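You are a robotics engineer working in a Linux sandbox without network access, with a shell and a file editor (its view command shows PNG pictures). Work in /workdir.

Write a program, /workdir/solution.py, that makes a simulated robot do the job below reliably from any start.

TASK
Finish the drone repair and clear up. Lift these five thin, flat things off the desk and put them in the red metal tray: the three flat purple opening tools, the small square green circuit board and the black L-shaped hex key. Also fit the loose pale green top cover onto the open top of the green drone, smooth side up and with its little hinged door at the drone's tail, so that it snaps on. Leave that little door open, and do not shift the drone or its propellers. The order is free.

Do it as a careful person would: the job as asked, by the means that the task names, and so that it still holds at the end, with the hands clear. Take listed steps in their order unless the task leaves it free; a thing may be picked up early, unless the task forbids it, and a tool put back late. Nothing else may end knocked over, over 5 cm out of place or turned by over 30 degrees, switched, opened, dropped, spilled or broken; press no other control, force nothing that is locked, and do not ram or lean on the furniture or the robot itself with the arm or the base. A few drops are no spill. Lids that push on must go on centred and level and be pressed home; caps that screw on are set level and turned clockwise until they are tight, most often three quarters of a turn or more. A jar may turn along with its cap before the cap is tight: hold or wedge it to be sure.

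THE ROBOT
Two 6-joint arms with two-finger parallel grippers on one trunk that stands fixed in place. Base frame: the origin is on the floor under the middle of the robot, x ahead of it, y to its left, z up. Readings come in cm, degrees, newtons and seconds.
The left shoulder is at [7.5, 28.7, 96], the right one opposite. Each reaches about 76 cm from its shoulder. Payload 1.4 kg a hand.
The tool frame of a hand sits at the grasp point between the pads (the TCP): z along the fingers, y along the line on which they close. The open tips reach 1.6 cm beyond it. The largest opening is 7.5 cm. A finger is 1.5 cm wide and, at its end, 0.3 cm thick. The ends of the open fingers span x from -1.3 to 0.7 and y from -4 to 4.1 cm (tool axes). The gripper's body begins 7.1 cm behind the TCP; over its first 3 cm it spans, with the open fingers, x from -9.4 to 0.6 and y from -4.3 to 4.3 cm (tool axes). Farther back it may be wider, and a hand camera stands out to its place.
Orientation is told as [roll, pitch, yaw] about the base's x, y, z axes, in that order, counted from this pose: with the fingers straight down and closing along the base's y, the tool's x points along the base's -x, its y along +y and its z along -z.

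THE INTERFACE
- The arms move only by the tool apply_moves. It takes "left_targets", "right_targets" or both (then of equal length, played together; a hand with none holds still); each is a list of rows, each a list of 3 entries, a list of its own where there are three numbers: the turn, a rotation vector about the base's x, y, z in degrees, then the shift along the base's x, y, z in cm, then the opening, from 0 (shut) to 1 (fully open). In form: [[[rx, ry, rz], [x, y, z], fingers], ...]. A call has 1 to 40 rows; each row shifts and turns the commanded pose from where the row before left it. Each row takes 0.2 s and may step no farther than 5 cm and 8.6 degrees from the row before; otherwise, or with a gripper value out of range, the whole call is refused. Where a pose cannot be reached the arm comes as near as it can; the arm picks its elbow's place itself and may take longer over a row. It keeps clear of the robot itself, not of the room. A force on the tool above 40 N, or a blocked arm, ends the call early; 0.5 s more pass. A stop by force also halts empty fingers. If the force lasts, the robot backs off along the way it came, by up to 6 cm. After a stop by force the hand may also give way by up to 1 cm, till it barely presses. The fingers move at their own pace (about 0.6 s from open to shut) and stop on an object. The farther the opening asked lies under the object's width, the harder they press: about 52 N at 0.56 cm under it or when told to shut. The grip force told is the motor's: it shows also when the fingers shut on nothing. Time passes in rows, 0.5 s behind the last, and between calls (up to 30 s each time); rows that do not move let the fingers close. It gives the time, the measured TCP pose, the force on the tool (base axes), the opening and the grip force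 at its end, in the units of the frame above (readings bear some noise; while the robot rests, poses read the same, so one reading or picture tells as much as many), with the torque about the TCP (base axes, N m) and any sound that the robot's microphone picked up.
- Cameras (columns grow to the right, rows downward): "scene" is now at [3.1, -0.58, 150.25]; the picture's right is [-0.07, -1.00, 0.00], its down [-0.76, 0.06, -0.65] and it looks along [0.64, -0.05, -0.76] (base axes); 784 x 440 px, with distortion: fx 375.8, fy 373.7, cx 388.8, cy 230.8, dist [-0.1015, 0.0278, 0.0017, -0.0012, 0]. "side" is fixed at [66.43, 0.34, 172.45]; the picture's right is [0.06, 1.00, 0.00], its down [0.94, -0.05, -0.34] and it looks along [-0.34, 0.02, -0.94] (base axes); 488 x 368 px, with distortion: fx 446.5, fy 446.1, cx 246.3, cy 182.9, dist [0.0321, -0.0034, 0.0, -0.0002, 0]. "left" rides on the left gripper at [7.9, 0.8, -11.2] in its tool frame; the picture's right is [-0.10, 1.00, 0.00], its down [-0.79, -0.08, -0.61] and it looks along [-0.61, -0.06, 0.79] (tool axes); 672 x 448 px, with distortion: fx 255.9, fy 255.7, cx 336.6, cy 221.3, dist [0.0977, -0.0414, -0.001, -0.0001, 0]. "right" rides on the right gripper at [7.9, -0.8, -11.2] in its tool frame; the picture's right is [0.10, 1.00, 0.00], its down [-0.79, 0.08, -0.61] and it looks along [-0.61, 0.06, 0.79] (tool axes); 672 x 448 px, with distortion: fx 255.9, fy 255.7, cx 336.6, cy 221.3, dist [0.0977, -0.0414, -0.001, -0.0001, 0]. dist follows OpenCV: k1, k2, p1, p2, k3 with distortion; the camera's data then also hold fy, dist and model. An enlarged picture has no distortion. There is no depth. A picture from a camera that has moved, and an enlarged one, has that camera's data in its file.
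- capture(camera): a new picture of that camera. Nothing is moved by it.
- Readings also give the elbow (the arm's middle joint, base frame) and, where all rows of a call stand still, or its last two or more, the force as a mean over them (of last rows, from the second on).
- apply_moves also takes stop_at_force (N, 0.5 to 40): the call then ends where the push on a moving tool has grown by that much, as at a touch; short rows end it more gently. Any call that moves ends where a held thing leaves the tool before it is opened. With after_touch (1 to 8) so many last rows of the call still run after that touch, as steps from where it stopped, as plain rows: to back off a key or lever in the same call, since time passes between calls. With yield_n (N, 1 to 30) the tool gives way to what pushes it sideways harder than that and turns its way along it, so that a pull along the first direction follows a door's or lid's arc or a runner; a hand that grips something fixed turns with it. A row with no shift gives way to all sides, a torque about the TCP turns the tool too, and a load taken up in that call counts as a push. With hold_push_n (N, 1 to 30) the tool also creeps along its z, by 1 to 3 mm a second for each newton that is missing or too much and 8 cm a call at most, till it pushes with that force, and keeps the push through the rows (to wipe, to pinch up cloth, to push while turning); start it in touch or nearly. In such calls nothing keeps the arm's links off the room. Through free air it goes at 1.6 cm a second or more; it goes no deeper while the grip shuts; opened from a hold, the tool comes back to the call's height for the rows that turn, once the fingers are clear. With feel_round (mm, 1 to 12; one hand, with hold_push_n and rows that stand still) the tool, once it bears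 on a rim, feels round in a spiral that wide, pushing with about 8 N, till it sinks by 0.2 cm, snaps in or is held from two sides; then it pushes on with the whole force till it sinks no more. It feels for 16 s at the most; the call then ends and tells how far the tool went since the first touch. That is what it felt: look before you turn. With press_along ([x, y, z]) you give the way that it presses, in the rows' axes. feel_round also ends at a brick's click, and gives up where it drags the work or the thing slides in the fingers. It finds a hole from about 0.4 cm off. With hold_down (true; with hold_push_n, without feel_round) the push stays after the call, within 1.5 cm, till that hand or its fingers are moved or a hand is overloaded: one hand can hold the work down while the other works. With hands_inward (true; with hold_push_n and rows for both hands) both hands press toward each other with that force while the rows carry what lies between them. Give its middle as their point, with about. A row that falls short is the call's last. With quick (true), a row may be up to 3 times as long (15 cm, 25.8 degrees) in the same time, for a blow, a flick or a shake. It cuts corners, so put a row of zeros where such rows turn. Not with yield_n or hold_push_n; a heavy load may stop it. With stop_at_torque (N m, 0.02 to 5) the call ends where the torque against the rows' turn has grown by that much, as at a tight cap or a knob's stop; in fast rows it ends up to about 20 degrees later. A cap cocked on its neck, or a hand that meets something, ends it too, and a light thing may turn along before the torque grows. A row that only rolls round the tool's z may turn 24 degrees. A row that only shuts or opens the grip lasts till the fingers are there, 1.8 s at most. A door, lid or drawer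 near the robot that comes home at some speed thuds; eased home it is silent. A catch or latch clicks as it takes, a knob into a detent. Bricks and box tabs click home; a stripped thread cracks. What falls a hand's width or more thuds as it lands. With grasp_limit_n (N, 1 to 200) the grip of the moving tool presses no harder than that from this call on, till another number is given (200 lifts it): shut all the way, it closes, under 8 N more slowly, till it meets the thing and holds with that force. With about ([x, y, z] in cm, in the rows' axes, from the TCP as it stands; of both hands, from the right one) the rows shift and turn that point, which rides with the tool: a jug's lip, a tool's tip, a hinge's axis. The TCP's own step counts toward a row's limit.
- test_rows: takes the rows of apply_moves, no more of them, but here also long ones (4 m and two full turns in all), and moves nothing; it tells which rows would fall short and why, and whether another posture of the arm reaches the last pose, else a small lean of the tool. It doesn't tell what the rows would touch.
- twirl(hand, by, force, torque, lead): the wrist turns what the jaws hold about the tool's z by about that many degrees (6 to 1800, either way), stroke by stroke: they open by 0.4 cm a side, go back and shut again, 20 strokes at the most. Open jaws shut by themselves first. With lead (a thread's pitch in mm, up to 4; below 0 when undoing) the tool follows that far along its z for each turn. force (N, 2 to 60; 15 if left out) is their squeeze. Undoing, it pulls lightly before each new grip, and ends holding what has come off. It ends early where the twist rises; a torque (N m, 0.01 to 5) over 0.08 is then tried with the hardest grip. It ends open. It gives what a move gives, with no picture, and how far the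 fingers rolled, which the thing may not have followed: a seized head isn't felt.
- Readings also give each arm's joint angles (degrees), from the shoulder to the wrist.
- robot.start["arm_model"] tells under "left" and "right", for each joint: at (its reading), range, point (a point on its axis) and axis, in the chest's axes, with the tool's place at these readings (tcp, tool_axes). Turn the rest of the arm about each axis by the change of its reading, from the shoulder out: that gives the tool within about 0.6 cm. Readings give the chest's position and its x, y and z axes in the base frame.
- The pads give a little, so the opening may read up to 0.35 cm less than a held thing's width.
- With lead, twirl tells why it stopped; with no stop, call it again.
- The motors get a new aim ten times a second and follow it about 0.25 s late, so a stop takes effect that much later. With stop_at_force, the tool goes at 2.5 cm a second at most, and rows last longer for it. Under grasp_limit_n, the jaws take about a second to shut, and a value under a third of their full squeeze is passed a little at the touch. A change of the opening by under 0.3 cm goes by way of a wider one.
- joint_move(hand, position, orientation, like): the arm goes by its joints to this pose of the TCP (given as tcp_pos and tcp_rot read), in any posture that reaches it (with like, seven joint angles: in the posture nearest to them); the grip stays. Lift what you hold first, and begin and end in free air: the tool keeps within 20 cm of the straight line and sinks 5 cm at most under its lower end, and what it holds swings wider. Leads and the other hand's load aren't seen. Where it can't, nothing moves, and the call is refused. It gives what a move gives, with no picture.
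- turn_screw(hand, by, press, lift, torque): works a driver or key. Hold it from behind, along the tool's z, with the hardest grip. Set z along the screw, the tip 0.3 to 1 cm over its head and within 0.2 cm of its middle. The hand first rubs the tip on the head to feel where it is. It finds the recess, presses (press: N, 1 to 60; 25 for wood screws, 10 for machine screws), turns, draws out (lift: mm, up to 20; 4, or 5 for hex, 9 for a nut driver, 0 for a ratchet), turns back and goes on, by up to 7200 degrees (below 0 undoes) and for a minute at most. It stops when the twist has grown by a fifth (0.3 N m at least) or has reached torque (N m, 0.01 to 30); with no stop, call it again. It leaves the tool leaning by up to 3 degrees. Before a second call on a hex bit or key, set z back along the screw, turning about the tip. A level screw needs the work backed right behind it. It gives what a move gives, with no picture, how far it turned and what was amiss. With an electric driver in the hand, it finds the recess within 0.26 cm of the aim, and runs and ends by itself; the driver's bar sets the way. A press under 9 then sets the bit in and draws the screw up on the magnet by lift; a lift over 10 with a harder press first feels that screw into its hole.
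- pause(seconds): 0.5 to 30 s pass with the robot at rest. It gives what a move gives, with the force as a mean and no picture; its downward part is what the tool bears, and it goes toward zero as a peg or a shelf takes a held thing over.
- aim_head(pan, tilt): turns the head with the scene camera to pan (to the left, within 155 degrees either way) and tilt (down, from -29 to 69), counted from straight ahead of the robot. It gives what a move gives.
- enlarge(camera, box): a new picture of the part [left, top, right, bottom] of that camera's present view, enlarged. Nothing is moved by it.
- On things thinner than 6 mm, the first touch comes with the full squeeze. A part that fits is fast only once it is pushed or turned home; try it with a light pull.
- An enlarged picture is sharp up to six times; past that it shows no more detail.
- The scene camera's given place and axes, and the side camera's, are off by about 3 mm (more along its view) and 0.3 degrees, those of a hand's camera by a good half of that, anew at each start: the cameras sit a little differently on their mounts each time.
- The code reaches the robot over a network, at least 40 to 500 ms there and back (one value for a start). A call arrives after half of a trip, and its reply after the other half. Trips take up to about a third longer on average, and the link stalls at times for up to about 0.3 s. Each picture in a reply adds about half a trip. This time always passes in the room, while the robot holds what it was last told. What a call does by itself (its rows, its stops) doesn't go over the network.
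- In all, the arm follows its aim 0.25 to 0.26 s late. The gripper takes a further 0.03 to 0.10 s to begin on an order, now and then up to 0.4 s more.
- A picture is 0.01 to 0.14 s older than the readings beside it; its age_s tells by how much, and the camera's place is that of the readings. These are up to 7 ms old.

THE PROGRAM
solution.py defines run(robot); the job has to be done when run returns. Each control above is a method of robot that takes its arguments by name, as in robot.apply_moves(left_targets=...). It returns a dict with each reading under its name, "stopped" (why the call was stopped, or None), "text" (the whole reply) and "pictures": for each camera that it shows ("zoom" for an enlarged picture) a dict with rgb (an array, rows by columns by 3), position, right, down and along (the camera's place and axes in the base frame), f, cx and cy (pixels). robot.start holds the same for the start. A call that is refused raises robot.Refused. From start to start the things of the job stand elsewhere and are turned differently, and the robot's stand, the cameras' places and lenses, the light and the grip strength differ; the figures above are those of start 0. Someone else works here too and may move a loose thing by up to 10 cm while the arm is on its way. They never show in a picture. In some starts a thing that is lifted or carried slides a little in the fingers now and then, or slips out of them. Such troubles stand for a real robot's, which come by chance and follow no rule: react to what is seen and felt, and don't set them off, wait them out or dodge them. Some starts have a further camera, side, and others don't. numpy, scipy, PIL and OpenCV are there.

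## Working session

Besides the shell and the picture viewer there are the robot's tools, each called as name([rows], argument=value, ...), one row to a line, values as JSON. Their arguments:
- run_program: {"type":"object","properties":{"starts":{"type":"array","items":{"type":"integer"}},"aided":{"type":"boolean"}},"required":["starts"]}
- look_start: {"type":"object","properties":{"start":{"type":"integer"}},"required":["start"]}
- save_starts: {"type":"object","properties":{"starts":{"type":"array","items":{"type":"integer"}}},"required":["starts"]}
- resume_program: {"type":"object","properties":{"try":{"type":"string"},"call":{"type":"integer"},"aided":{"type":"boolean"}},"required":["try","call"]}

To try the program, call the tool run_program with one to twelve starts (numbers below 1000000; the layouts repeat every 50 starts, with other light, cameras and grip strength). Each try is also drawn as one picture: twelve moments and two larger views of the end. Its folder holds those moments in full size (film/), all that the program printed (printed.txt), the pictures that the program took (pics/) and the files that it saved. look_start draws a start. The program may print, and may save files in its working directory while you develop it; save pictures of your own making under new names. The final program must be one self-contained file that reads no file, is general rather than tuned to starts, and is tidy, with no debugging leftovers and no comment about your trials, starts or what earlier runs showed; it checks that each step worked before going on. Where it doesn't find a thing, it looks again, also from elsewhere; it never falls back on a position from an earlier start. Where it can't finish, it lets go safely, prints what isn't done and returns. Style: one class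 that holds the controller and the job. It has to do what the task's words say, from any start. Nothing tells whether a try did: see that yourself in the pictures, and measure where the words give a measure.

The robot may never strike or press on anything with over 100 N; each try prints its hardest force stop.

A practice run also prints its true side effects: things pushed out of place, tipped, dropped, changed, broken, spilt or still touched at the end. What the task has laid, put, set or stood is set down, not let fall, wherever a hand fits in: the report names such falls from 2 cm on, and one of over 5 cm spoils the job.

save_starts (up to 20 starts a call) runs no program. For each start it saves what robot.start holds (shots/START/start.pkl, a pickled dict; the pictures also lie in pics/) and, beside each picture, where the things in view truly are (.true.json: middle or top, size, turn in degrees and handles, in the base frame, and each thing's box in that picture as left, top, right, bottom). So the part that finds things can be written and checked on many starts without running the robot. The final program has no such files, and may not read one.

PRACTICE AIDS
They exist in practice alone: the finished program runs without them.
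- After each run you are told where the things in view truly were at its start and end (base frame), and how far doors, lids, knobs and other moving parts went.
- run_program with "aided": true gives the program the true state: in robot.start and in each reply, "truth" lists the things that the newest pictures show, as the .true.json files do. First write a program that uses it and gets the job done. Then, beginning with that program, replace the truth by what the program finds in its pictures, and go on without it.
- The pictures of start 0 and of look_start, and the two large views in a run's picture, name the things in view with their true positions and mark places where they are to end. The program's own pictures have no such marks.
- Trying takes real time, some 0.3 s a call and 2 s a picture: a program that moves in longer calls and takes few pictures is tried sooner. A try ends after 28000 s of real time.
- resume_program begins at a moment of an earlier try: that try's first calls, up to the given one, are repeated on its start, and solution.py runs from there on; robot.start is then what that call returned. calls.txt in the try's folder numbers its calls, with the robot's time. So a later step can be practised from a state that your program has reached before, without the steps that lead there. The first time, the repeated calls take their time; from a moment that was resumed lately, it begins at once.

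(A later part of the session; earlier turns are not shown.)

View /workdir/tmp/m.png

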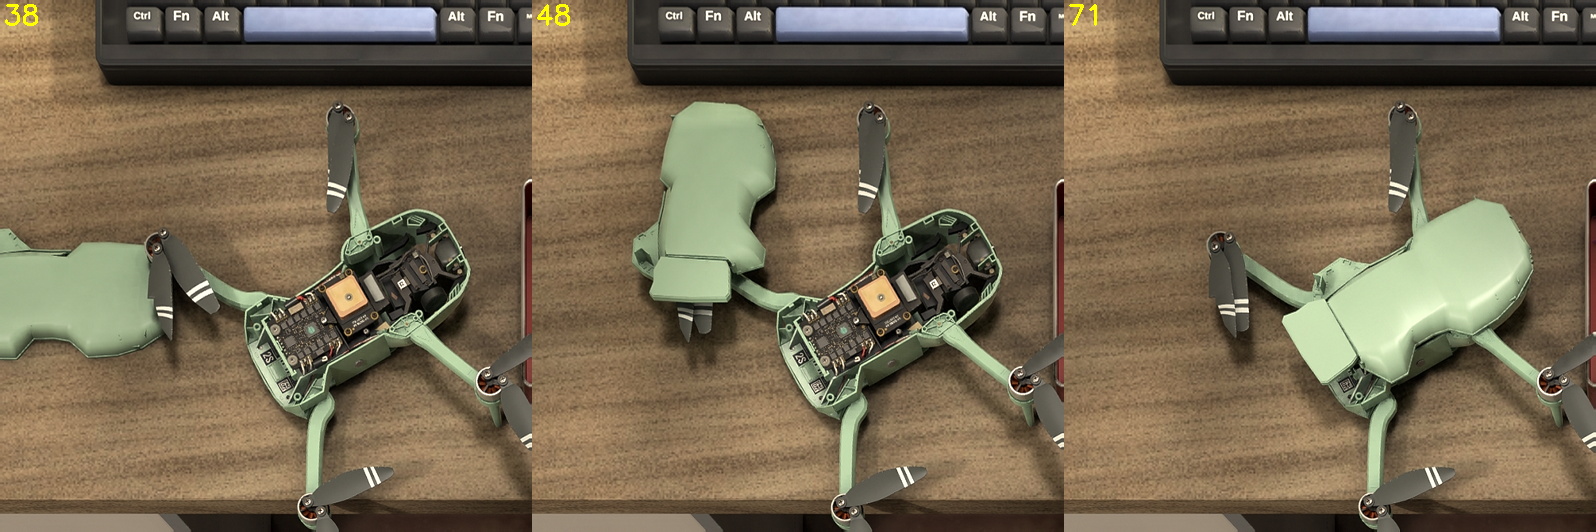

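```bash
cd /workdir && grep -h -B3 -A2 "EVENT" runs/044*/log.txt runs/045*/log.txt | grep -v "snap\|down\|^--" | cut -c1-260 | grep -A1 -B2 "force\|blocked" | head -50; grep -n -A3 "touch pry" runs/045_start68/log.txt | cut -c1-300
```

```text
 168 L17 spot pry tool 0.96 [54.83 -27.60 75.00 | 0.0 0.0 76.1]
 175 L17 touch pry tool [54.70 -27.61 76.49 | -180.0 10.1 76.4]
 177 L17 EVENT None stopped in row 1 (right hand): the force on the tool passed its limit at 40 N (the readings are from after the stop); the commanded pose is now the measured one 54.95 -27.91 75.50 h-103 t10 s0
 177 L17 SETBACK the right arm stopped in row 1 (right hand): the force on the tool passed its limit at 40 N (the readings are from after the stop); the commanded pose is now the measured one
 187 L17 stock tray 0.94 [50.62 -1.28 75.02 | 0.1 -0.2 1.4]
--
 366 L32 spot wedge 0.98 [52.98 -20.01 75.00 | 0.0 0.0 -90.0]
 374 L32 touch wedge [52.92 -17.34 76.86 | 176.7 9.8 90.4]
 375 L32 EVENT None stopped in row 1 (right hand): the force on the tool passed its limit at 40 N (the readings are from after the stop); the commanded pose is now the measured one 52.15 -17.79 75.60 h-89 t10 s1
 375 L32 SETBACK the right arm stopped in row 1 (right hand): the force on the tool passed its limit at 40 N (the readings are from after the stop); the commanded pose is now the measured one
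 384 L32 stock tray 0.88 [46.54 2.22 75.01 | 0.1 -0.3 0.1]
73: 358 L34 touch pry tool [51.87 -19.73 76.63 | 179.9 -15.1 101.3] F [-6.0, -0.6, 6.5]
74- 360 L34 shut pry tool 0.81 [51.79 -19.66 76.65 | -180.0 -15.4 101.3] F [3.2, -1.4, 6.4]
75- 360 L35 hold pry tool 0.49 [0.45 0.02 -0.00 | -0.0 -0.0 -0.6]
76- 364 L36 hold pry tool 0.47 [0.46 0.32 -0.01 | -0.1 -0.0 -5.8]
--
86: 419 L38 touch pry tool [51.79 -20.87 76.54 | -179.8 10.0 -134.9] F [4.6, 0.9, 6.7]
87- 421 L38 EVENT None stopped in row 1 (right hand): the held thing left the tool; the commanded pose is now the measured one 52.35 -20.62 75.56 h45 t11 s-1
88- 421 L38 SETBACK the right arm stopped in row 1 (right hand): the held thing left the tool; the commanded pose is now the measured one
89- 429 L38 stock tray 0.78 [47.87 -1.66 75.00 | -0.0 -0.0 104.3]
--
116: 595 L53 touch pry tool [51.41 -21.25 76.45 | 179.6 19.5 -134.4] F [-0.4, 0.5, 8.3]
117- 597 L53 shut pry tool 0.76 [51.78 -21.35 76.45 | -179.6 20.1 -134.1] F [0.9, 0.0, 7.0]
118- 597 L54 hold pry tool 0.90 [-0.02 0.02 0.00 | 0.0 -0.0 1.8]
119- 600 L55 hold pry tool 0.89 [-0.01 0.05 -0.00 | -0.0 0.0 0.8]
```

```bash
cd /workdir && cat src/e_arm.py src/f_plan.py
```

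```text
# ---------------------------------------------------------------- arms

LEAST_BEND = 40                                            # of the elbow; a straighter arm is unsteady


def make_arm(start, hand):
    model, chest = start["arm_model"][hand], np.array(start["chest position"])
    axes = np.array(model["axis"], float)
    used = np.linalg.norm(axes, axis=1) > 0.5
    tool = Rotation.from_matrix(np.array(model["tool_axes"]).T).as_matrix()
    ranges = np.array(model["range"], float)[used]
    ranges[2, 0] = LEAST_BEND
    return SimpleNamespace(used=used, at=np.array(model["at"])[used], range=ranges,
                           points=np.array(model["point"])[used] + chest, tool=pose(model["tcp"] + chest, tool),
                           axes=axes[used] / np.linalg.norm(axes[used], axis=1, keepdims=True))


def forward(arm, joints):
    """Tool poses for rows of joint angles, and each joint's axis and a point on it."""
    joints = np.atleast_2d(joints)
    frame, axes, points = np.tile(np.eye(4), (len(joints), 1, 1)), [], []
    for angles, at, axis, point in zip(joints.T, arm.at, arm.axes, arm.points):
        axes.append(frame[:, :3, :3] @ axis)
        points.append(frame[:, :3, :3] @ point + frame[:, :3, 3])
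        link = np.tile(np.eye(4), (len(joints), 1, 1))
        link[:, :3, :3] = Rotation.from_rotvec((angles - at)[:, None] * axis, degrees=True).as_matrix()
        link[:, :3, 3] = point - link[:, :3, :3] @ point
        frame = frame @ link
    return frame @ arm.tool, np.stack(axes, 1), np.stack(points, 1)


def solve(arm, goals, near=None, margin=3.0, lever=20):
    """Joint angles for tool poses, and which of them are within reach. Turns count as arcs of the lever."""
    goals = np.reshape(goals, (-1, 4, 4))
    low, high = (arm.range + (margin, -margin)).T
    if near is None:
        bearing = np.degrees(np.arctan2(goals[:, 1, 3] - arm.points[0, 1], goals[:, 0, 3] - arm.points[0, 0]))
        yaw = np.degrees(np.arctan2(-goals[:, 0, 1], goals[:, 1, 1]))
        joints = np.tile([0, 45, 75, 50, 90, 0.0], (len(goals), 1))
        joints[:, 0] = arm.axes[0, 2] * bearing
        joints[:, 5] = np.clip(-arm.axes[0, 2] * wrap(yaw - bearing), -110, 110)
    else:
        joints = near + np.zeros((len(goals), 6))
    misses, busy = np.full(len(goals), np.inf), np.arange(len(goals))
    for count in range(30):
        tools, axes, points = forward(arm, joints[busy])
        turn = Rotation.from_matrix(goals[busy, :3, :3] @ tools[:, :3, :3].transpose(0, 2, 1)).as_rotvec()
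        error = np.c_[goals[busy, :3, 3] - tools[:, :3, 3], lever * turn]
        rates = np.concatenate([np.cross(axes, tools[:, None, :3, 3] - points), lever * axes], 2)
        for _ in range(2):                                 # the second time without joints that stand at a stop
            step = np.linalg.solve(rates @ rates.transpose(0, 2, 1) + np.eye(6), rates @ error[..., None])[..., 0]
            rates[np.where(step > 0, joints[busy] >= high, joints[busy] <= low)] = 0
        joints[busy] = np.clip(joints[busy] + np.degrees(step).clip(-20, 20), low, high)
        miss = np.linalg.norm(error, axis=1)
        gaining = (miss > 0.003) & ((count < 6) | (miss < 0.97 * misses[busy]))
        misses[busy] = miss
        busy = busy[gaining]
        if not len(busy):
            break
    return joints, misses < 0.05


def calibrated(arm, sightings):
    """The arm with its joints' zeros set to fit pairs of read angles and true tool poses."""
    joints = np.array([angles for angles, _ in sightings])
    truth = np.array([tool for _, tool in sightings])

    def misses(offsets):
        tools = forward(arm, joints + offsets)[0]
        turns = turn_vector(truth[:, :3, :3] @ tools[:, :3, :3].transpose(0, 2, 1))
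        return np.r_[(truth - tools)[:, :3, 3].ravel(), 0.3 * turns.ravel(), 0.2 * offsets]

    return changed(arm, at=arm.at - least_squares(misses, np.zeros(6)).x)


def route(arm, start, goal, pace):
    """Joint angles that take the tool along a straight line at about so many cm a row, leaning it if need be."""
    end = solve(arm, goal, margin=0.5)[0][0]
    first = forward(arm, start)[0][0]
    step = difference(goal, first)
    count = int(np.ceil(max(np.linalg.norm(step[:3]) / pace, np.abs(end - start).max() / 6))) + 1
    shares = np.sin(np.r_[0.3, 1:count + 1][:, None] / count * np.pi / 2) ** (2 if pace > 2 else 1)
    joints = start + shares * (end - start)
    tools = forward(arm, joints)[0]
    tools[:, :3, 3] = first[:3, 3] + shares * step[:3]
    joints = solve(arm, tools, joints, 0.5, 6)[0]
    if np.linalg.norm((forward(arm, joints)[0] - tools)[:, :3, 3], axis=1).max() > 1:
        raise RuntimeError("the way leads out of the arm's reach")
    return joints

# ---------------------------------------------------------------- the gripper and the room it has

FULL_OPENING = 7.5
TIP = 1.6                                                  # from the TCP to the ends of the fingers
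MARGINS = (0.1, 0.25, 0.45, 0.7, 1.1)                      # the grades in which room is measured
MARGIN_COSTS = 0.5 / np.array(MARGINS)
RELIEF_CELL = 0.1
DESK_FACE = 1.0                                            # how much of the desk's front face the map shows
WRIST = np.r_[slab((-9.4, 0.6), (-5.5, 5.5), (-7.1, -7.1), 1.5), slab((6.2, 9.6), (-3, 3), (-9.9, -9.9), 1.5),
              slab((11, 11), (-3, 3), (-11.7, -11.7), 1.5)]


def finger_points(shut, opening, swell=0.0):
    """What the finger on the tool's +y sweeps between two openings."""
    slices = []
    for up in (-swell, 0.4, 0.9, 1.5, 2.1, 2.8, 3.5, 4.3, 5.2, 6.2, 7.4, 8.7):
        outside = opening / 2 + np.interp(up, (0, 2.5, 4.5, 6.8), (0.3, 0.7, 1.5, 2.6))
        slices.append(slab((-0.5 - up - swell, 0.6 + swell), (shut / 2 - swell, outside + swell), (TIP - up, TIP - up),
                           0.45 + up / 8))
    return np.vstack(slices)


def gripper_points(shut, opening):
    finger = finger_points(shut, opening)
    return np.r_[finger, finger * (1, -1, 1), WRIST]


def gripper_solids(tool, opening):
    """Convex parts of the gripper, a little swollen, as its camera sees them."""
    finger = finger_points(opening, opening, 0.2)
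    parts = [finger[finger[:, 2] > -2], finger[finger[:, 2] < -1]]
    parts += [part * (1, -1, 1) for part in parts] + [slab((-9.4, 1.2), (-6, 6), (-13, -6.8), 3)]
    return [apply(tool, part) for part in parts]


def tool_pose(point, heading, tilt=0.0, skew=0.0):
    """The tool with its fingertips at a point: tilted about the pinch, camera side down, and skewed across it."""
    turn = euler("ZYX", (heading, -tilt, skew)) @ DOWN
    return pose(point - turn @ (np.clip(tilt / 30, -0.45, 0.45), 0, TIP), turn)


def cells_of(points):
    """Row and column of points in a relief."""
    cells = np.round((MAP_CORNER - points[..., :2]) / RELIEF_CELL).astype(int)
    return cells[..., 0].clip(0, MAP_SHAPE[0] // 2 - 1), cells[..., 1].clip(0, MAP_SHAPE[1] // 2 - 1)


def disc(radius):
    return cv2.getStructuringElement(cv2.MORPH_ELLIPSE, (2 * round(radius / RELIEF_CELL) + 1,) * 2)


def relief_of(points, radius):
    """A map of heights above the desk, from the points that stand there."""
    relief = np.zeros((MAP_SHAPE[0] // 2, MAP_SHAPE[1] // 2), np.float32)
    cells, reach = cells_of(points), round(radius / RELIEF_CELL)
    np.maximum.at(relief, cells, points[:, 2] - DESK)
    box = tuple(slice(max(0, index.min() - reach), index.max() + reach + 1) for index in cells)
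    relief[box] = cv2.dilate(relief[box], disc(radius))
    return relief


def drone_relief(drone, body=True):
    blades = np.array(DRONE_BLADES)
    middles = blades + np.diff(blades, axis=1) * [[0.1], [-0.25]]
    parts = [(trace(blades, 0.1)[0], 0.4, 0.2), (trace(middles, 0.1)[0], 0.75, 0.2),
             (trace(DRONE_MOTORS, 0.1)[0], 1.0, 0.6), (trace(DRONE_ARMS, 0.1)[0], 0.6, 0.4)]
    if body:
        parts += [(trace(DRONE_RIM, 0.1)[0], 0.5, 0.1), (slab((-5.8, 6.2), (-1.5, 1.5), (4, 4)), 1.2, 1.0)]
    return np.max([relief_of(apply(raised(drone, above), points), radius) for points, radius, above in parts], 0)


def tray_walls(tray):
    x, y = TRAY_HALF
    spans = [((-x, x), (side * y,) * 2) for side in (-1, 1)] + [((side * x,) * 2, (-y, y)) for side in (-1, 1)]
    return [apply(tray, np.r_[slab(xs, ys, (0.3, 0.3), 0.1), slab(xs, ys, (TRAY_HEIGHT,) * 2, 0.1)]) for xs, ys in spans]


def inside_tray(view, tray):
    """The view with all blanked out but the inside of the tray."""
    opening = hiding(changed(view, hidden=None), [apply(tray, slab((-6, 6), (-4.8, 4.8), (TRAY_HEIGHT,) * 2, 2))])
    return changed(view, hidden=view.hidden | (1 - opening.hidden), on_red=True)


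def outside_tray(view, tray):
    return hiding(view, [apply(tray, slab((-6.4, 6.4), (-5.2, 5.2), (0, TRAY_HEIGHT), 4))])


def in_tray(tray, points):
    return (np.abs(apply(inverse(tray), points)[..., :2]) < TRAY_HALF).all(-1)


def study_desk(chart):
    """The x of the desk's front edge, and a relief of the large things that stand at the back."""
    masks = colours(chart.rgb[::2, ::2])
    edge = MAP_CORNER[0] - RELIEF_CELL * np.flatnonzero(masks["wood"][:, 60:-60].mean(1) > 0.4).max() + DESK_FACE
    relief = np.zeros(masks["wood"].shape, np.float32)
    for colour, height in (("blue", 0.6), ("grey", 2.6)):
        solid = cv2.morphologyEx(masks[colour].astype(np.uint8), cv2.MORPH_CLOSE, disc(0.3))
        solid &= cv2.dilate(cv2.erode(solid, disc(3.0)), disc(4.0))
        for outline in cv2.findContours(solid, cv2.RETR_EXTERNAL, cv2.CHAIN_APPROX_SIMPLE)[0]:
            if cv2.contourArea(outline) > 25 / RELIEF_CELL ** 2:
                cv2.fillConvexPoly(relief, cv2.convexHull(outline), height)
    relief[cells_of(np.array([edge + 3, 0]))[0]:] = 0
    return edge, relief


def ceilings(relief, margins=MARGINS):
    """For each margin, the heights that a point must stay above to keep it."""
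    grown = [cv2.dilate(relief, disc(margin)) for margin in margins]
    return [np.where(heights > 0, DESK + heights + margin, -np.inf) for heights, margin in zip(grown, margins)]


def carried(poses, points):
    poses = np.asarray(poses)
    return points @ poses[:, :3, :3].transpose(0, 2, 1) + poses[:, None, :3, 3]


def lifts_needed(levels, poses, points):
    """For each margin and each pose, how far its points must be raised to keep that margin."""
    places = carried(poses, points)
    cells = cells_of(places)
    return np.array([(level[cells] - places[..., 2]).max(1) for level in levels])


def tightness(levels, poses, points):
    """The cost of each pose for the little room that its points have; infinite where they would touch."""
    return np.where(lifts_needed(levels, poses, points) < 0, MARGIN_COSTS[:, None], np.inf).min(0)


# ---------------------------------------------------------------- planning

RELEASE = 0.8                                              # how much the fingers open to let go
HOVER = 4.8                                                # height for looking and for carrying
TILTS = (-15, 0, 10, 20, 30, 40)


def heading_of(place, direction):
    along = place[:3, :3] @ euler("z", direction)[:, 0]
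    return np.degrees(np.arctan2(along[1], along[0]))


def strain(arm, tools):
    """The cost of each pose for how far the arm must stretch; infinite where it cannot reach."""
    joints, reached = solve(arm, tools)
    return np.where(reached, (np.maximum(LEAST_BEND + 22 - joints[:, 2], 0) / 8) ** 2, np.inf)


def over(arm, point, turn=0):
    """The most upright pose in which an arm easily reaches a point with its fingertips."""
    heading = np.degrees(np.arctan2(*(point - arm.points[0])[1::-1])) + turn
    tools = np.array([tool_pose(point, heading, tilt) for tilt in (0, 10, 20, 30, 40)])
    return tools[np.r_[strain(arm, tools)[:-1] < 1, True].argmax()]


def repeats(hold, tried):
    return sum(distance(hold, earlier) < 0.7 for earlier in tried)


def pinch_options(name, place, arm, levels, edge, tried):
    """Ways to pinch a thing where it lies, the best first; holds that were tried before come later."""
    thing, options, level = THINGS[name], [], laid_flat(place, DESK)
    perch = np.eye(4) if on_desk(place) else place @ inverse(level)
    for rank, (x, y, direction, width) in enumerate(thing.pinches):
        point = apply(level, (x, y, 0))
        tilts = TILTS[:-1] if name == "cover" else TILTS
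        ways = list(product(heading_of(place, direction) + np.array([0, 180]), tilts, {0, thing.skew, -thing.skew}))
        lead = (thing.height / 4, 0, 0)                    # the fingers widen away from the camera
        tools = perch @ np.array([tool_pose(point - euler("z", way[0]) @ lead, *way) for way in ways])
        awkward = strain(arm, tools) + [0.2 * rank + (tilt / 25) ** 2 + 0.8 * bool(skew) for _, tilt, skew in ways]
        for slack in (1.8, 1.1):
            opening = width + slack
            tips = carried(tools, np.array([(0, side * opening / 2, TIP) for side in (-1, 1)]))
            overhang = np.clip(edge + 0.5 - tips[..., 0], 0, 1)
            overhang[tips[..., 2] > tips[:, ::-1, 2] + 0.1] *= 0.3     # the higher finger cannot catch on the edge
            costs = awkward + 0.9 / slack + tightness(levels, tools, gripper_points(width, opening)) + 6 * overhang.sum(1)
            options += [SimpleNamespace(cost=cost + repeats(inverse(tool) @ place, tried), tool=tool,
                                        hold=inverse(tool) @ place, width=width, opening=opening, shift=None)
                        for cost, tool in zip(costs, tools) if cost < 8]
    return sorted(options, key=lambda option: option.cost)


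def touch_options(name, place, arm, levels, edge, tried):
    """Ways to set the fingertips on a thing, behind one that would roll, or loosely round the cover's waist."""
    thing, options = THINGS[name], []
    _, _, direction, width = thing.pinches[0]
    if name == "cover":                                    # pressed from above, it may tip up against the drone
        options = [changed(pinch, cost=pinch.cost - 2, hook=np.zeros(3), cage=width + 0.3,
                           points=gripper_points(width, pinch.opening))
                   for pinch in pinch_options(name, place, arm, levels, edge, [])]
    for (rank, (x, y)), turn in product(enumerate(thing.touches), range(0, 360, 30)):
        heading = heading_of(place, direction) + turn
        hook = euler("z", heading)[:, 0] * (thing.rolls and turn in (90, 270))
        point = apply(place, (x, y, 0)) + (1.1 * hook if hook.any() else (0, 0, thing.height))
        apart = turn in (90, 270) or turn in (0, 180) and width > 2.5      # tips apart keep it from turning
        effort = 0.5 * rank + 3 * (thing.rolls and not hook.any())
        for opening, skews in [(1.5 if width > 2.5 else 2.2, [0])] * apart + [(0.3, (0, 12, -12, 24, -24))]:
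            ways = list(product(TILTS, skews))
            tools = np.array([tool_pose(point, heading, *way) for way in ways])
            points = gripper_points(opening, opening)
            costs = strain(arm, tools) + [effort + (opening < 1) + (tilt / 25) ** 2 + (skew / 18) ** 2 for tilt, skew in ways]
            options += [SimpleNamespace(cost=cost + 2 * repeats(inverse(tool) @ place, tried), tool=tool, hook=hook,
                                        hold=inverse(tool) @ place, opening=opening, cage=None, points=points)
                        for cost, tool in zip(costs + tightness(levels, tools, points), tools) if cost < 11]
    return sorted(options, key=lambda option: option.cost)


def slide_headings(name, place, drone):
    """Any way, unless a rear motor rests on the cover: a pull across the diagonal would swing the drone round."""
    feet = apply(drone, np.array(DRONE_MOTORS)[:, 1])
    for foot, far_leg in zip(feet[2:], feet[1::-1]):
        if name == "cover" and np.linalg.norm((apply(place, THINGS[name].body) - foot)[:, :2], axis=1).min() < 0.7:
            return np.degrees(np.arctan2(*(foot - far_leg)[1::-1])) + np.array([-8, 0, 8])
    return range(0, 360, 15)


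def slide_options(name, place, arm, relief, edge, tried, headings):
    """Ways to draw a thing into the open or nearer to the arm, each with how much that eases its lot."""
    levels, body = ceilings(relief), apply(place, THINGS[name].body)
    gaps = RELIEF_CELL * cv2.distanceTransform(np.uint8(relief == 0), cv2.DIST_L2, 5)
    touches = touch_options(name, place, arm, levels, edge, tried)

    def trouble(shift):
        crowding = [np.mean(np.exp(-gaps[cells_of(body + share * shift)] / 0.6)) for share in np.linspace(0, 1, 7)]
        end = body + shift
        return (30 * max(crowding) + 10 * np.mean(crowding) + max(0, 3.5 - gaps[cells_of(end)].min())
                + 0.5 * max(0, np.linalg.norm((end.mean(0) - arm.points[0])[:2]) - 45)
                + 2 * max(0, edge + 1.5 - end[:, 0].min()) + 0.1 * np.linalg.norm(shift))

    shifts = [euler("z", angle) @ (length, 0, 0) for angle in headings for length in (2.5, 4, 6, 9, 13)]
    for shift in sorted(shifts, key=trouble)[:20]:
        best = SimpleNamespace(cost=12)
        for touch in [touch for touch in touches if touch.hook @ shift <= -0.8 * touch.hook.any() * np.linalg.norm(shift)][:60]:
            if touch.cost < best.cost:
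                tools = np.array([pose(share * shift) @ touch.tool for share in np.linspace(0, 1, 7)])
                cost = touch.cost + tightness(levels, tools[1:], touch.points).max()
                if cost < best.cost and (cost := cost + strain(arm, tools[-1])[0]) < best.cost:
                    best = changed(touch, cost=cost, shift=shift, gain=trouble(0 * shift) - trouble(shift))
        if best.cost < 12:
            yield best


def berths_in(tray, arm, headings=range(0, 360, 15), step=1.0):
    """The poses with the fingertips on the tray's floor that the arm reaches, and the strain of each."""
    points = apply(tray, slab((-4.5, 4.5), (-3, 3), (TRAY_FLOOR, TRAY_FLOOR), step))
    upright = np.array([tool_pose(np.zeros(3), heading, tilt) for heading in headings for tilt in TILTS])
    tools = np.concatenate([pose(point) @ upright for point in points])
    costs = strain(arm, tools)
    return tools[costs < np.inf], costs[costs < np.inf]


def best_berth(name, hold, width, berths, tray, levels, pile):
    """The cost and the tool pose at which to let go of a thing; as low as there is room for."""
    points = np.r_[apply(hold, THINGS[name].body), [(0, 0, TIP)]]
    tools, costs = berths
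    lean = np.degrees(np.arccos(np.abs((tools @ hold)[:, 2, 2]).clip(0, 1)))
    fitting = (lean < 24) & in_tray(tray, carried(tools, points)).all(1)
    tools, costs, lean = tools[fitting], costs[fitting], lean[fitting]
    if not len(tools):
        return np.inf, None
    places = carried(tools, points)
    below = pile[cells_of(places)]
    tools[:, 2, 3] += (DESK + TRAY_FLOOR + below - places[..., 2]).max(1)
    falls = lifts_needed(levels, tools, np.r_[points, gripper_points(width, width + RELEASE)]).clip(0)
    costs = (np.where(falls < 2.8, 2 * falls + falls ** 2, np.inf) + MARGIN_COSTS[:, None]
             + costs + (lean / 15) ** 2 + 3 * below.mean(1) + below.max(1))
    margin, best = np.unravel_index(costs.argmin(), costs.shape)
    return costs[margin, best], raised(tools[best], falls[margin, best])
```

```bash
cd /workdir && cat mk.sh xdbg.py && cp -r src tmp/src_045 && sh mk.sh xdbg.py && wc -l solution.py
```

```text
cd /workdir; (cat src/[a-g]_*.py; [ -n "$1" ] && cat $1) > solution.py; python3 -m py_compile solution.py


import pickle, time
np.set_printoptions(precision=2,suppress=True,linewidth=170)
def pp(T): return ' '.join('%.2f'%x for x in T[:3,3])+' | '+' '.join('%.1f'%x for x in Rotation.from_matrix(T[:3,:3]).as_euler('xyz',degrees=True))
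def tp(T):
    a=Rotation.from_matrix(T[:3,:3]@DOWN).as_euler('ZYX',degrees=True); return ' '.join('%.2f'%x for x in apply(T,(0,0,TIP)))+' h%.0f t%.0f s%.0f'%(a[0],-a[1],a[2])
def fmt(x):
    if isinstance(x,np.ndarray) and x.shape==(4,4): return '['+pp(x)+']'
    if isinstance(x,SimpleNamespace):
        if x.shift is not None: return 'SLIDE '+tp(x.tool)+' by '+str(x.shift)
        if not hasattr(x,'end'): return tp(x.tool)
        return '%s op%.1f cost %.1f/%.1f -> %s'%(tp(x.tool),x.opening,x.cost,x.total,tp(x.end))
    if isinstance(x,(float,np.floating)): return '%.2f'%x
    return str(x)
class X(DroneRepair):
    n=0
    def save(s,name,v):
        w=SimpleNamespace(**{k:x for k,x in vars(v).items() if k!='grain'}); w.rgb=v.rgb.clip(0,255).astype(np.uint8); pickle.dump(w,open(name+'.v','wb'))
    def note(s,*a):
        with open('log.txt','a') as f: print('%4.0f L%02d'%(s.state['t'],s.n),*[fmt(x) for x in a],file=f)
    def survey(s):
        super().survey(); s.save('chart%02d'%s.n,s.chart)
    def look(s,h):
        before=s.tool(h); s.n+=1
        v=super().look(h); v.tool=s.tool(h); v.joints=s.joints(h); v.before=before; v.held=s.held and dict(vars(s.held)); v.tray=s.tray; v.drone=s.drone; v.loose=dict(s.loose); v.width=s.width(h); v.hand=h
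        s.save('l%02d'%s.n,v); return v
    def send(s,h,*a,**k):
        try: super().send(h,*a,**k)
        finally:
            if s.state.get('heard') or s.state['stopped']: s.note('EVENT',s.state.get('heard'),s.state['stopped'],tp(s.tool(h)))
def run(robot):
    t=time.process_time(); s=X(robot); s.run(); print('snapped',s.snapped,'t',s.state['t'],'cpu %.0f'%(time.process_time()-t))
def _drag(s,h,shift):
    a=s.tool(h); d=DroneRepair.drag(s,h,shift); s.note('drag',shift,d,tp(a),'->',tp(s.tool(h)),'lag',s.lag[h]); return d
X.drag=_drag
1695 solution.py
```

run_program(starts=[69,71,72,73,75,77])

```text
start 69: the program ran to its end; ended at 570 s after 239 calls; force stops 0; side effects: none; picture: runs/046_start69/film.png
truly, at the start (base frame, cm): hex key middle [35.9, -27.7, 75.2], turned -4.0 degrees; red battery tray top [44.5, -3.8, 75.2], turned 13.0 degrees; wide opening wedge middle [36.7, -17.2, 75.2], turned 132.0 degrees; pry tool middle [45.8, -19.2, 75.2], turned 13.0 degrees; steel case opener middle [32.6, -35.5, 75.2], turned 37.0 degrees; spare motor board middle [48.4, -27.2, 75.1], turned -90.0 degrees; camera drone middle [45.5, 11.5, 77.0], turned -94.0 degrees; rear right second propeller blade middle [36.4, -0.5, 78.0], turned to -0.1 degrees (shut 0.0, open 360.0); rear right motor middle [36.8, 2.8, 77.4], turned to 0.3 degrees (shut 0.0, open 360.0); rear right first propeller blade middle [39.5, 2.8, 78.0], turned to 4.8 degrees (shut 0.0, open 360.0); rear right drone arm middle [38.2, 4.8, 76.5], turned to 0.0 degrees (shut 0.0, open 100.0); chipped propeller blade middle [36.0, 18.2, 78.1], turned to -0.0 degrees (shut 0.0, open 360.0); rear left first propeller blade middle [38.0, 18.3, 78.0], turned to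 0.0 degrees (shut 0.0, open 360.0); front right motor middle [49.5, 2.7, 79.5], turned to 0.0 degrees (shut 0.0, open 360.0); red battery tray middle [44.5, -3.8, 76.7], turned 13.0 degrees; front right second propeller blade middle [49.9, -0.5, 80.1], turned to -0.0 degrees (shut 0.0, open 360.0)
truly, at the end (base frame, cm): hex key middle [47.2, -2.8, 75.4], turned -84.0 degrees; red battery tray top [44.5, -3.8, 75.2], turned 13.0 degrees; wide opening wedge middle [43.2, -3.3, 75.4], turned 8.0 degrees; pry tool middle [43.5, -4.6, 75.8], turned -127.0 degrees; steel case opener middle [45.0, -2.1, 75.8], turned 58.0 degrees; spare motor board middle [44.4, -5.9, 76.0], turned 14.0 degrees; camera drone middle [45.5, 11.5, 77.0], turned -94.0 degrees; chipped propeller blade middle [36.0, 18.2, 78.1], turned to 0.0 degrees (shut 0.0, open 360.0); rear left first propeller blade middle [38.0, 18.3, 78.0], turned to 0.0 degrees (shut 0.0, open 360.0); rear left drone arm middle [38.5, 19.0, 76.5], turned to 0.0 degrees (shut 0.0, open 100.0); battery door middle [39.3, 12.0, 79.5], turned to 0.1 degrees (shut 75.0, open 0.0); screw of the front left first propeller blade middle [50.4, 20.7, 80.1], turned -98.0 degrees; front left first propeller blade middle [48.8, 18.6, 80.0], turned to 0.0 degrees (shut 0.0, open 360.0); front left motor middle [50.2, 20.3, 79.5], turned to 0.0 degrees (shut 0.0, open 360.0); screw of the front left second propeller blade middle [50.5, 19.7, 80.3], turned -98.0 degrees; front left second propeller blade middle [48.6, 17.6, 80.2], turned to 0.0 degrees (shut 0.0, open 360.0)
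truly, parts that move: rear right second propeller blade turns from 0 (shut) to 360 (open) degrees: -0.1 at the start, -0.1 to -0.1 on the way, -0.1 at the end; rear right motor turns from 0 (shut) to 360 (open) degrees: 0.3 at the start, 0.3 to 0.3 on the way, 0.3 at the end; rear right first propeller blade turns from 0 (shut) to 360 (open) degrees: 4.8 at the start, 4.8 to 4.8 on the way, 4.8 at the end; rear right drone arm turns from 0 (shut) to 100 (open) degrees: 0 at the start, 0 to 0 on the way, 0 at the end; chipped propeller blade turns from 0 (shut) to 360 (open) degrees: -0 at the start, -0 to -0 on the way, 0 at the end; rear left first propeller blade turns from 0 (shut) to 360 (open) degrees: 0 at the start, 0 to 0 on the way, 0 at the end; front right motor turns from 0 (shut) to 360 (open) degrees: 0 at the start, 0 to 0 on the way, 0 at the end; front right second propeller blade turns from 0 (shut) to 360 (open) degrees: -0 at the start, -0 to -0 on the way, -0 at the end
Done: the five things are in the tray and the cover is on the drone.
snapped True t 569.4 cpu 154

start 71: the program ran to its end; ended at 500 s after 257 calls; force stops 0; side effects: none; picture: runs/046_start71/film.png
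truly, at the start (base frame, cm): hex key middle [41.7, -20.3, 75.2], turned 99.0 degrees; red battery tray top [58.3, -2.1, 75.2], turned -8.0 degrees; wide opening wedge middle [54.7, -27.5, 75.2], turned 179.0 degrees; pry tool middle [59.7, -16.8, 75.2], turned 157.0 degrees; steel case opener middle [47.2, -7.6, 75.2], turned -100.0 degrees; spare motor board middle [49.1, -29.7, 75.1], turned -16.0 degrees; camera drone middle [52.3, 12.3, 77.0], turned -70.0 degrees; chipped propeller blade middle [40.8, 14.4, 78.1], turned to -0.0 degrees (shut 0.0, open 360.0); rear left first propeller blade middle [42.5, 15.3, 78.0], turned to 0.0 degrees (shut 0.0, open 360.0); rear left motor middle [40.8, 17.4, 77.4], turned to 0.0 degrees (shut 0.0, open 360.0); rear left drone arm middle [42.7, 16.1, 76.5], turned to 0.0 degrees (shut 0.0, open 100.0); rear right motor middle [48.0, 0.8, 77.4], turned to 0.0 degrees (shut 0.0, open 360.0); rear right drone arm middle [48.4, 3.2, 76.5], turned to 0.0 degrees (shut 0.0, open 100.0); rear right second propeller blade middle [49.0, -2.4, 78.0], turned to -0.0 degrees (shut 0.0, open 360.0); rear right first propeller blade middle [50.6, 1.7, 78.0], turned to 0.0 degrees (shut 0.0, open 360.0); front left second propeller blade middle [52.5, 19.2, 80.2], turned to 0.0 degrees (shut 0.0, open 360.0)
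truly, at the end (base frame, cm): hex key middle [55.3, -0.6, 75.4], turned 53.0 degrees; red battery tray top [58.3, -2.1, 75.2], turned -8.0 degrees; wide opening wedge middle [59.2, -3.5, 75.4], turned 131.0 degrees; pry tool middle [58.4, -2.0, 75.4], turned 124.0 degrees; steel case opener middle [58.0, -0.5, 75.7], turned -40.0 degrees; spare motor board middle [59.7, -3.8, 75.6], turned -98.0 degrees; camera drone middle [52.4, 12.2, 77.0], turned -69.0 degrees; rear left motor middle [40.9, 17.4, 77.4], turned to 0.0 degrees (shut 0.0, open 360.0); chipped propeller blade middle [40.9, 14.3, 78.1], turned to 0.0 degrees (shut 0.0, open 360.0)
truly, parts that move: chipped propeller blade turns from 0 (shut) to 360 (open) degrees: -0 at the start, -0 to -0 on the way, 0 at the end; rear left first propeller blade turns from 0 (shut) to 360 (open) degrees: 0 at the start, 0 to 0 on the way, 0 at the end; rear left motor turns from 0 (shut) to 360 (open) degrees: 0 at the start, 0 to 0 on the way, 0 at the end; rear left drone arm turns from 0 (shut) to 100 (open) degrees: 0 at the start, 0 to 0 on the way, 0 at the end; rear right motor turns from 0 (shut) to 360 (open) degrees: 0 at the start, 0 to 0 on the way, 0 at the end; rear right drone arm turns from 0 (shut) to 100 (open) degrees: 0 at the start, 0 to 0 on the way, 0 at the end; rear right second propeller blade turns from 0 (shut) to 360 (open) degrees: -0 at the start, -0 to -0 on the way, -0 at the end; rear right first propeller blade turns from 0 (shut) to 360 (open) degrees: 0 at the start, 0 to 0 on the way, 0 at the end
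Setback: the hex key is no longer where it was
Done: the five things are in the tray and the cover is on the drone.
snapped True t 496.7 cpu 171

start 72: the program ran to its end; ended at 473 s after 242 calls; force stops 0; side effects: none; picture: runs/046_start72/film.png
truly, at the start (base frame, cm): hex key middle [37.0, -13.2, 75.2], turned 97.0 degrees; red battery tray top [52.3, -2.3, 75.2], turned -162.0 degrees; wide opening wedge middle [48.5, -17.0, 75.2], turned -168.0 degrees; pry tool middle [45.4, -27.3, 75.2], turned -147.0 degrees; steel case opener middle [56.3, -22.2, 75.2], turned 117.0 degrees; spare motor board middle [38.3, -26.0, 75.1], turned -111.0 degrees; camera drone middle [46.0, 18.3, 77.0], turned 97.0 degrees; front left second propeller blade middle [44.2, 11.7, 80.2], turned to 0.0 degrees (shut 0.0, open 360.0); front left motor middle [43.2, 8.7, 79.5], turned to -0.0 degrees (shut 0.0, open 360.0); front left first propeller blade middle [44.2, 10.7, 80.0], turned to 0.0 degrees (shut 0.0, open 360.0); front left drone arm middle [43.5, 10.1, 78.1], turned to 0.0 degrees (shut 0.0, open 100.0); drone camera middle [39.7, 16.9, 77.1], turned to 0.0 degrees (shut 0.0, open -85.0); front right first propeller blade middle [37.9, 25.2, 80.1], turned to -0.0 degrees (shut 0.0, open 360.0); front right motor middle [40.3, 26.1, 79.5], turned to 0.0 degrees (shut 0.0, open 360.0); front right drone arm middle [41.1, 24.9, 78.1], turned to 0.0 degrees (shut 0.0, open 100.0); front right second propeller blade middle [39.3, 29.1, 80.1], turned to -0.0 degrees (shut 0.0, open 360.0)
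truly, at the end (base frame, cm): hex key middle [53.6, -1.5, 75.4], turned -107.0 degrees; red battery tray top [52.3, -2.3, 75.2], turned -162.0 degrees; wide opening wedge middle [50.2, -2.1, 75.4], turned -175.0 degrees; pry tool middle [53.3, -2.8, 75.6], turned -27.0 degrees; steel case opener middle [52.4, -0.2, 75.8], turned 145.0 degrees; spare motor board middle [54.4, -4.4, 75.8], turned -83.0 degrees; camera drone middle [46.1, 18.2, 77.0], turned 96.0 degrees; front right second propeller blade middle [39.5, 29.1, 80.1], turned to 1.5 degrees (shut 0.0, open 360.0); front right first propeller blade middle [38.1, 25.2, 80.1], turned to 0.1 degrees (shut 0.0, open 360.0); screw of the front right second propeller blade middle [39.9, 26.5, 80.2], turned 93.0 degrees; screw of the front right first propeller blade middle [40.6, 25.9, 80.2], turned 93.0 degrees; front right motor middle [40.5, 26.1, 79.5], turned to 0.1 degrees (shut 0.0, open 360.0); front right drone arm middle [41.3, 24.8, 78.1], turned to 0.1 degrees (shut 0.0, open 100.0); rear right first propeller blade middle [50.3, 28.1, 78.0], turned to -0.9 degrees (shut 0.0, open 360.0); rear right second propeller blade middle [52.8, 31.7, 78.0], turned to 1.0 degrees (shut 0.0, open 360.0); drone camera middle [39.8, 16.9, 77.1], turned to 0.0 degrees (shut 0.0, open -85.0)
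truly, parts that move: front left second propeller blade turns from 0 (shut) to 360 (open) degrees: 0 at the start, 0 to 0.1 on the way, 0.1 at the end; front left motor turns from 0 (shut) to 360 (open) degrees: -0 at the start, -0 to -0 on the way, 0 at the end; front left first propeller blade turns from 0 (shut) to 360 (open) degrees: 0 at the start, 0 to 0 on the way, 0 at the end; front left drone arm turns from 0 (shut) to 100 (open) degrees: 0 at the start, 0 to 0 on the way, 0 at the end; drone camera turns from 0 (shut) to -85 (open) degrees: 0 at the start, 0 to 0 on the way, 0 at the end; front right first propeller blade turns from 0 (shut) to 360 (open) degrees: -0 at the start, -0 to 0.1 on the way, 0.1 at the end; front right motor turns from 0 (shut) to 360 (open) degrees: 0 at the start, 0 to 0.1 on the way, 0.1 at the end; front right drone arm turns from 0 (shut) to 100 (open) degrees: 0 at the start, 0 to 0.1 on the way, 0.1 at the end
Done: the five things are in the tray and the cover is on the drone.
snapped True t 469.4 cpu 145

start 73: the program ran to its end; ended at 421 s after 239 calls; force stops 0; side effects: none; picture: runs/046_start73/film.png
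truly, at the start (base frame, cm): hex key middle [37.4, -23.4, 75.2], turned 92.0 degrees; red battery tray top [51.3, -7.0, 75.2], turned 67.0 degrees; wide opening wedge middle [56.8, -21.9, 75.2], turned -150.0 degrees; pry tool middle [51.8, -28.3, 75.2], turned 11.0 degrees; steel case opener middle [43.0, -31.8, 75.2], turned 15.0 degrees; spare motor board middle [44.5, -39.1, 75.1], turned -155.0 degrees; camera drone middle [50.1, 9.6, 77.0], turned -23.0 degrees; rear left motor middle [38.5, 4.9, 77.4], turned to 0.0 degrees (shut 0.0, open 360.0); chipped propeller blade middle [40.6, 2.7, 78.1], turned to -0.0 degrees (shut 0.0, open 360.0); rear left first propeller blade middle [41.2, 4.7, 78.0], turned to 0.0 degrees (shut 0.0, open 360.0); rear left drone arm middle [40.8, 5.4, 76.5], turned to 0.0 degrees (shut 0.0, open 100.0); front left first propeller blade middle [44.5, 15.0, 80.0], turned to 0.0 degrees (shut 0.0, open 360.0); front left second propeller blade middle [45.3, 14.5, 80.2], turned to 0.0 degrees (shut 0.0, open 360.0); front left motor middle [43.3, 16.9, 79.5], turned to -0.0 degrees (shut 0.0, open 360.0); front left drone arm middle [44.4, 15.9, 78.1], turned to 0.0 degrees (shut 0.0, open 100.0); red battery tray middle [51.3, -7.0, 76.7], turned 67.0 degrees
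truly, at the end (base frame, cm): hex key middle [50.6, -8.1, 75.4], turned 145.0 degrees; red battery tray top [51.3, -7.0, 75.2], turned 67.0 degrees; wide opening wedge middle [51.5, -9.5, 75.4], turned -126.0 degrees; pry tool middle [52.1, -6.4, 75.4], turned -130.0 degrees; steel case opener middle [49.2, -6.8, 75.8], turned 152.0 degrees; spare motor board middle [53.7, -7.2, 75.7], turned -97.0 degrees; camera drone middle [50.2, 9.6, 77.0], turned -23.0 degrees; screw of the front left second propeller blade middle [44.0, 16.9, 80.3], turned -26.0 degrees; front left motor middle [43.3, 16.8, 79.5], turned to 0.0 degrees (shut 0.0, open 360.0); front left first propeller blade middle [44.5, 14.9, 80.0], turned to 0.1 degrees (shut 0.0, open 360.0)
truly, parts that move: rear left motor turns from 0 (shut) to 360 (open) degrees: 0 at the start, 0 to 0 on the way, 0 at the end; chipped propeller blade turns from 0 (shut) to 360 (open) degrees: -0 at the start, -0 to -0 on the way, -0 at the end; rear left first propeller blade turns from 0 (shut) to 360 (open) degrees: 0 at the start, 0 to 0 on the way, 0 at the end; rear left drone arm turns from 0 (shut) to 100 (open) degrees: 0 at the start, 0 to 0 on the way, 0 at the end; front left first propeller blade turns from 0 (shut) to 360 (open) degrees: 0 at the start, 0 to 0.1 on the way, 0.1 at the end; front left second propeller blade turns from 0 (shut) to 360 (open) degrees: 0 at the start, 0 to 0.2 on the way, 0.2 at the end; front left motor turns from 0 (shut) to 360 (open) degrees: -0 at the start, -0 to -0 on the way, 0 at the end; front left drone arm turns from 0 (shut) to 100 (open) degrees: 0 at the start, 0 to 0 on the way, 0 at the end
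Setback: the pry tool is no longer where it was
Done: the five things are in the tray and the cover is on the drone.
snapped True t 419.8 cpu 159

start 75: the program ran to its end; ended at 882 s after 503 calls; force stops 0; side effects: none; picture: runs/046_start75/film.png
truly, at the start (base frame, cm): hex key middle [44.1, -24.1, 75.2], turned 3.0 degrees; red battery tray top [51.4, -3.9, 75.2], turned -99.0 degrees; wide opening wedge middle [44.8, -15.2, 75.2], turned 7.0 degrees; pry tool middle [56.2, -18.1, 75.2], turned 166.0 degrees; steel case opener middle [51.8, -33.1, 75.2], turned -115.0 degrees; spare motor board middle [42.0, -29.4, 75.1], turned 122.0 degrees; camera drone middle [46.6, 13.8, 77.0], turned 95.0 degrees; front left motor middle [43.5, 4.3, 79.5], turned to -0.0 degrees (shut 0.0, open 360.0); front left first propeller blade middle [44.6, 6.3, 80.0], turned to 0.0 degrees (shut 0.0, open 360.0); front left second propeller blade middle [44.6, 7.2, 80.2], turned to 0.0 degrees (shut 0.0, open 360.0); front left drone arm middle [43.9, 5.7, 78.1], turned to 0.0 degrees (shut 0.0, open 100.0); drone camera middle [40.3, 12.6, 77.1], turned to 0.0 degrees (shut 0.0, open -85.0); front right first propeller blade middle [38.7, 21.0, 80.1], turned to -0.0 degrees (shut 0.0, open 360.0); front right motor middle [41.2, 21.8, 79.5], turned to 0.0 degrees (shut 0.0, open 360.0); front right drone arm middle [41.9, 20.5, 78.1], turned to 0.0 degrees (shut 0.0, open 100.0); front right second propeller blade middle [40.2, 24.8, 80.1], turned to -0.0 degrees (shut 0.0, open 360.0)
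truly, at the end (base frame, cm): hex key middle [50.9, -1.6, 75.4], turned 2.0 degrees; red battery tray top [51.4, -3.9, 75.2], turned -99.0 degrees; wide opening wedge middle [51.6, -5.5, 75.3], turned -91.0 degrees; pry tool middle [52.3, -4.1, 75.4], turned 85.0 degrees; steel case opener middle [52.9, -5.3, 75.7], turned 62.0 degrees; spare motor board middle [50.0, -2.2, 76.1], turned 159.0 degrees; camera drone middle [46.5, 13.7, 77.0], turned 95.0 degrees; front right second propeller blade middle [40.1, 24.8, 80.1], turned to -0.2 degrees (shut 0.0, open 360.0); screw of the front right second propeller blade middle [40.4, 22.2, 80.2], turned 92.0 degrees; front right first propeller blade middle [38.6, 20.9, 80.1], turned to -0.0 degrees (shut 0.0, open 360.0); screw of the front right first propeller blade middle [41.1, 21.5, 80.2], turned 92.0 degrees; front right motor middle [41.1, 21.8, 79.5], turned to 0.0 degrees (shut 0.0, open 360.0); front right drone arm middle [41.7, 20.4, 78.1], turned to 0.0 degrees (shut 0.0, open 100.0)
truly, parts that move: front left motor turns from 0 (shut) to 360 (open) degrees: -0 at the start, -0 to -0 on the way, -0 at the end; front left first propeller blade turns from 0 (shut) to 360 (open) degrees: 0 at the start, -0.1 to 0 on the way, -0.1 at the end; front left second propeller blade turns from 0 (shut) to 360 (open) degrees: 0 at the start, -0.1 to 0 on the way, -0.1 at the end; front left drone arm turns from 0 (shut) to 100 (open) degrees: 0 at the start, 0 to 0.1 on the way, 0 at the end; drone camera turns from 0 (shut) to -85 (open) degrees: 0 at the start, 0 to 0.3 on the way, 0.3 at the end; front right first propeller blade turns from 0 (shut) to 360 (open) degrees: -0 at the start, -0 to -0 on the way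, -0 at the end; front right motor turns from 0 (shut) to 360 (open) degrees: 0 at the start, 0 to 0 on the way, 0 at the end; front right drone arm turns from 0 (shut) to 100 (open) degrees: 0 at the start, 0 to 0 on the way, 0 at the end
Setback: the cover has not snapped on
Setback: the cover has not snapped on
Done: the five things are in the tray and the cover is on the drone.
snapped True t 879.7 cpu 223

start 77: the program ran to its end; ended at 500 s after 263 calls; force stops 0; side effects: none; picture: runs/046_start77/film.png
truly, at the start (base frame, cm): hex key middle [49.8, -23.7, 75.2], turned -3.0 degrees; red battery tray top [50.9, -9.2, 75.2], turned -155.0 degrees; wide opening wedge middle [61.4, -9.1, 75.2], turned -174.0 degrees; pry tool middle [63.0, -20.1, 75.2], turned 7.0 degrees; steel case opener middle [51.2, -28.4, 75.2], turned 66.0 degrees; spare motor board middle [44.3, -32.7, 75.1], turned -97.0 degrees; camera drone middle [52.6, 8.1, 77.0], turned -30.0 degrees; rear left motor middle [40.5, 4.7, 77.4], turned to 0.0 degrees (shut 0.0, open 360.0); chipped propeller blade middle [42.4, 2.4, 78.1], turned to -0.0 degrees (shut 0.0, open 360.0); rear left first propeller blade middle [43.2, 4.2, 78.0], turned to 0.0 degrees (shut 0.0, open 360.0); rear left drone arm middle [42.9, 4.9, 76.5], turned to 0.0 degrees (shut 0.0, open 100.0); front left first propeller blade middle [47.7, 14.1, 80.0], turned to 0.0 degrees (shut 0.0, open 360.0); front left motor middle [46.7, 16.1, 79.5], turned to -0.0 degrees (shut 0.0, open 360.0); front left second propeller blade middle [48.5, 13.5, 80.2], turned to 0.0 degrees (shut 0.0, open 360.0); front left drone arm middle [47.7, 15.0, 78.1], turned to 0.0 degrees (shut 0.0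, open 100.0); red battery tray middle [50.9, -9.2, 76.7], turned -155.0 degrees
truly, at the end (base frame, cm): hex key middle [52.8, -8.5, 75.4], turned -91.0 degrees; red battery tray top [50.9, -9.2, 75.2], turned -155.0 degrees; wide opening wedge middle [51.7, -8.6, 76.1], turned -158.0 degrees; pry tool middle [49.3, -10.4, 76.0], turned -148.0 degrees; steel case opener middle [48.7, -8.5, 75.3], turned -171.0 degrees; spare motor board middle [51.1, -10.1, 75.8], turned -53.0 degrees; camera drone middle [52.7, 8.1, 77.0], turned -30.0 degrees
truly, parts that move: rear left motor turns from 0 (shut) to 360 (open) degrees: 0 at the start, 0 to 0 on the way, 0 at the end; chipped propeller blade turns from 0 (shut) to 360 (open) degrees: -0 at the start, -0 to -0 on the way, -0 at the end; rear left first propeller blade turns from 0 (shut) to 360 (open) degrees: 0 at the start, 0 to 0 on the way, 0 at the end; rear left drone arm turns from 0 (shut) to 100 (open) degrees: 0 at the start, 0 to 0 on the way, 0 at the end; front left first propeller blade turns from 0 (shut) to 360 (open) degrees: 0 at the start, 0 to 0 on the way, 0 at the end; front left motor turns from 0 (shut) to 360 (open) degrees: -0 at the start, -0 to -0 on the way, -0 at the end; front left second propeller blade turns from 0 (shut) to 360 (open) degrees: 0 at the start, 0 to 0 on the way, 0 at the end; front left drone arm turns from 0 (shut) to 100 (open) degrees: 0 at the start, 0 to 0 on the way, 0 at the end
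Done: the five things are in the tray and the cover is on the drone.
snapped True t 498.2 cpu 170
```

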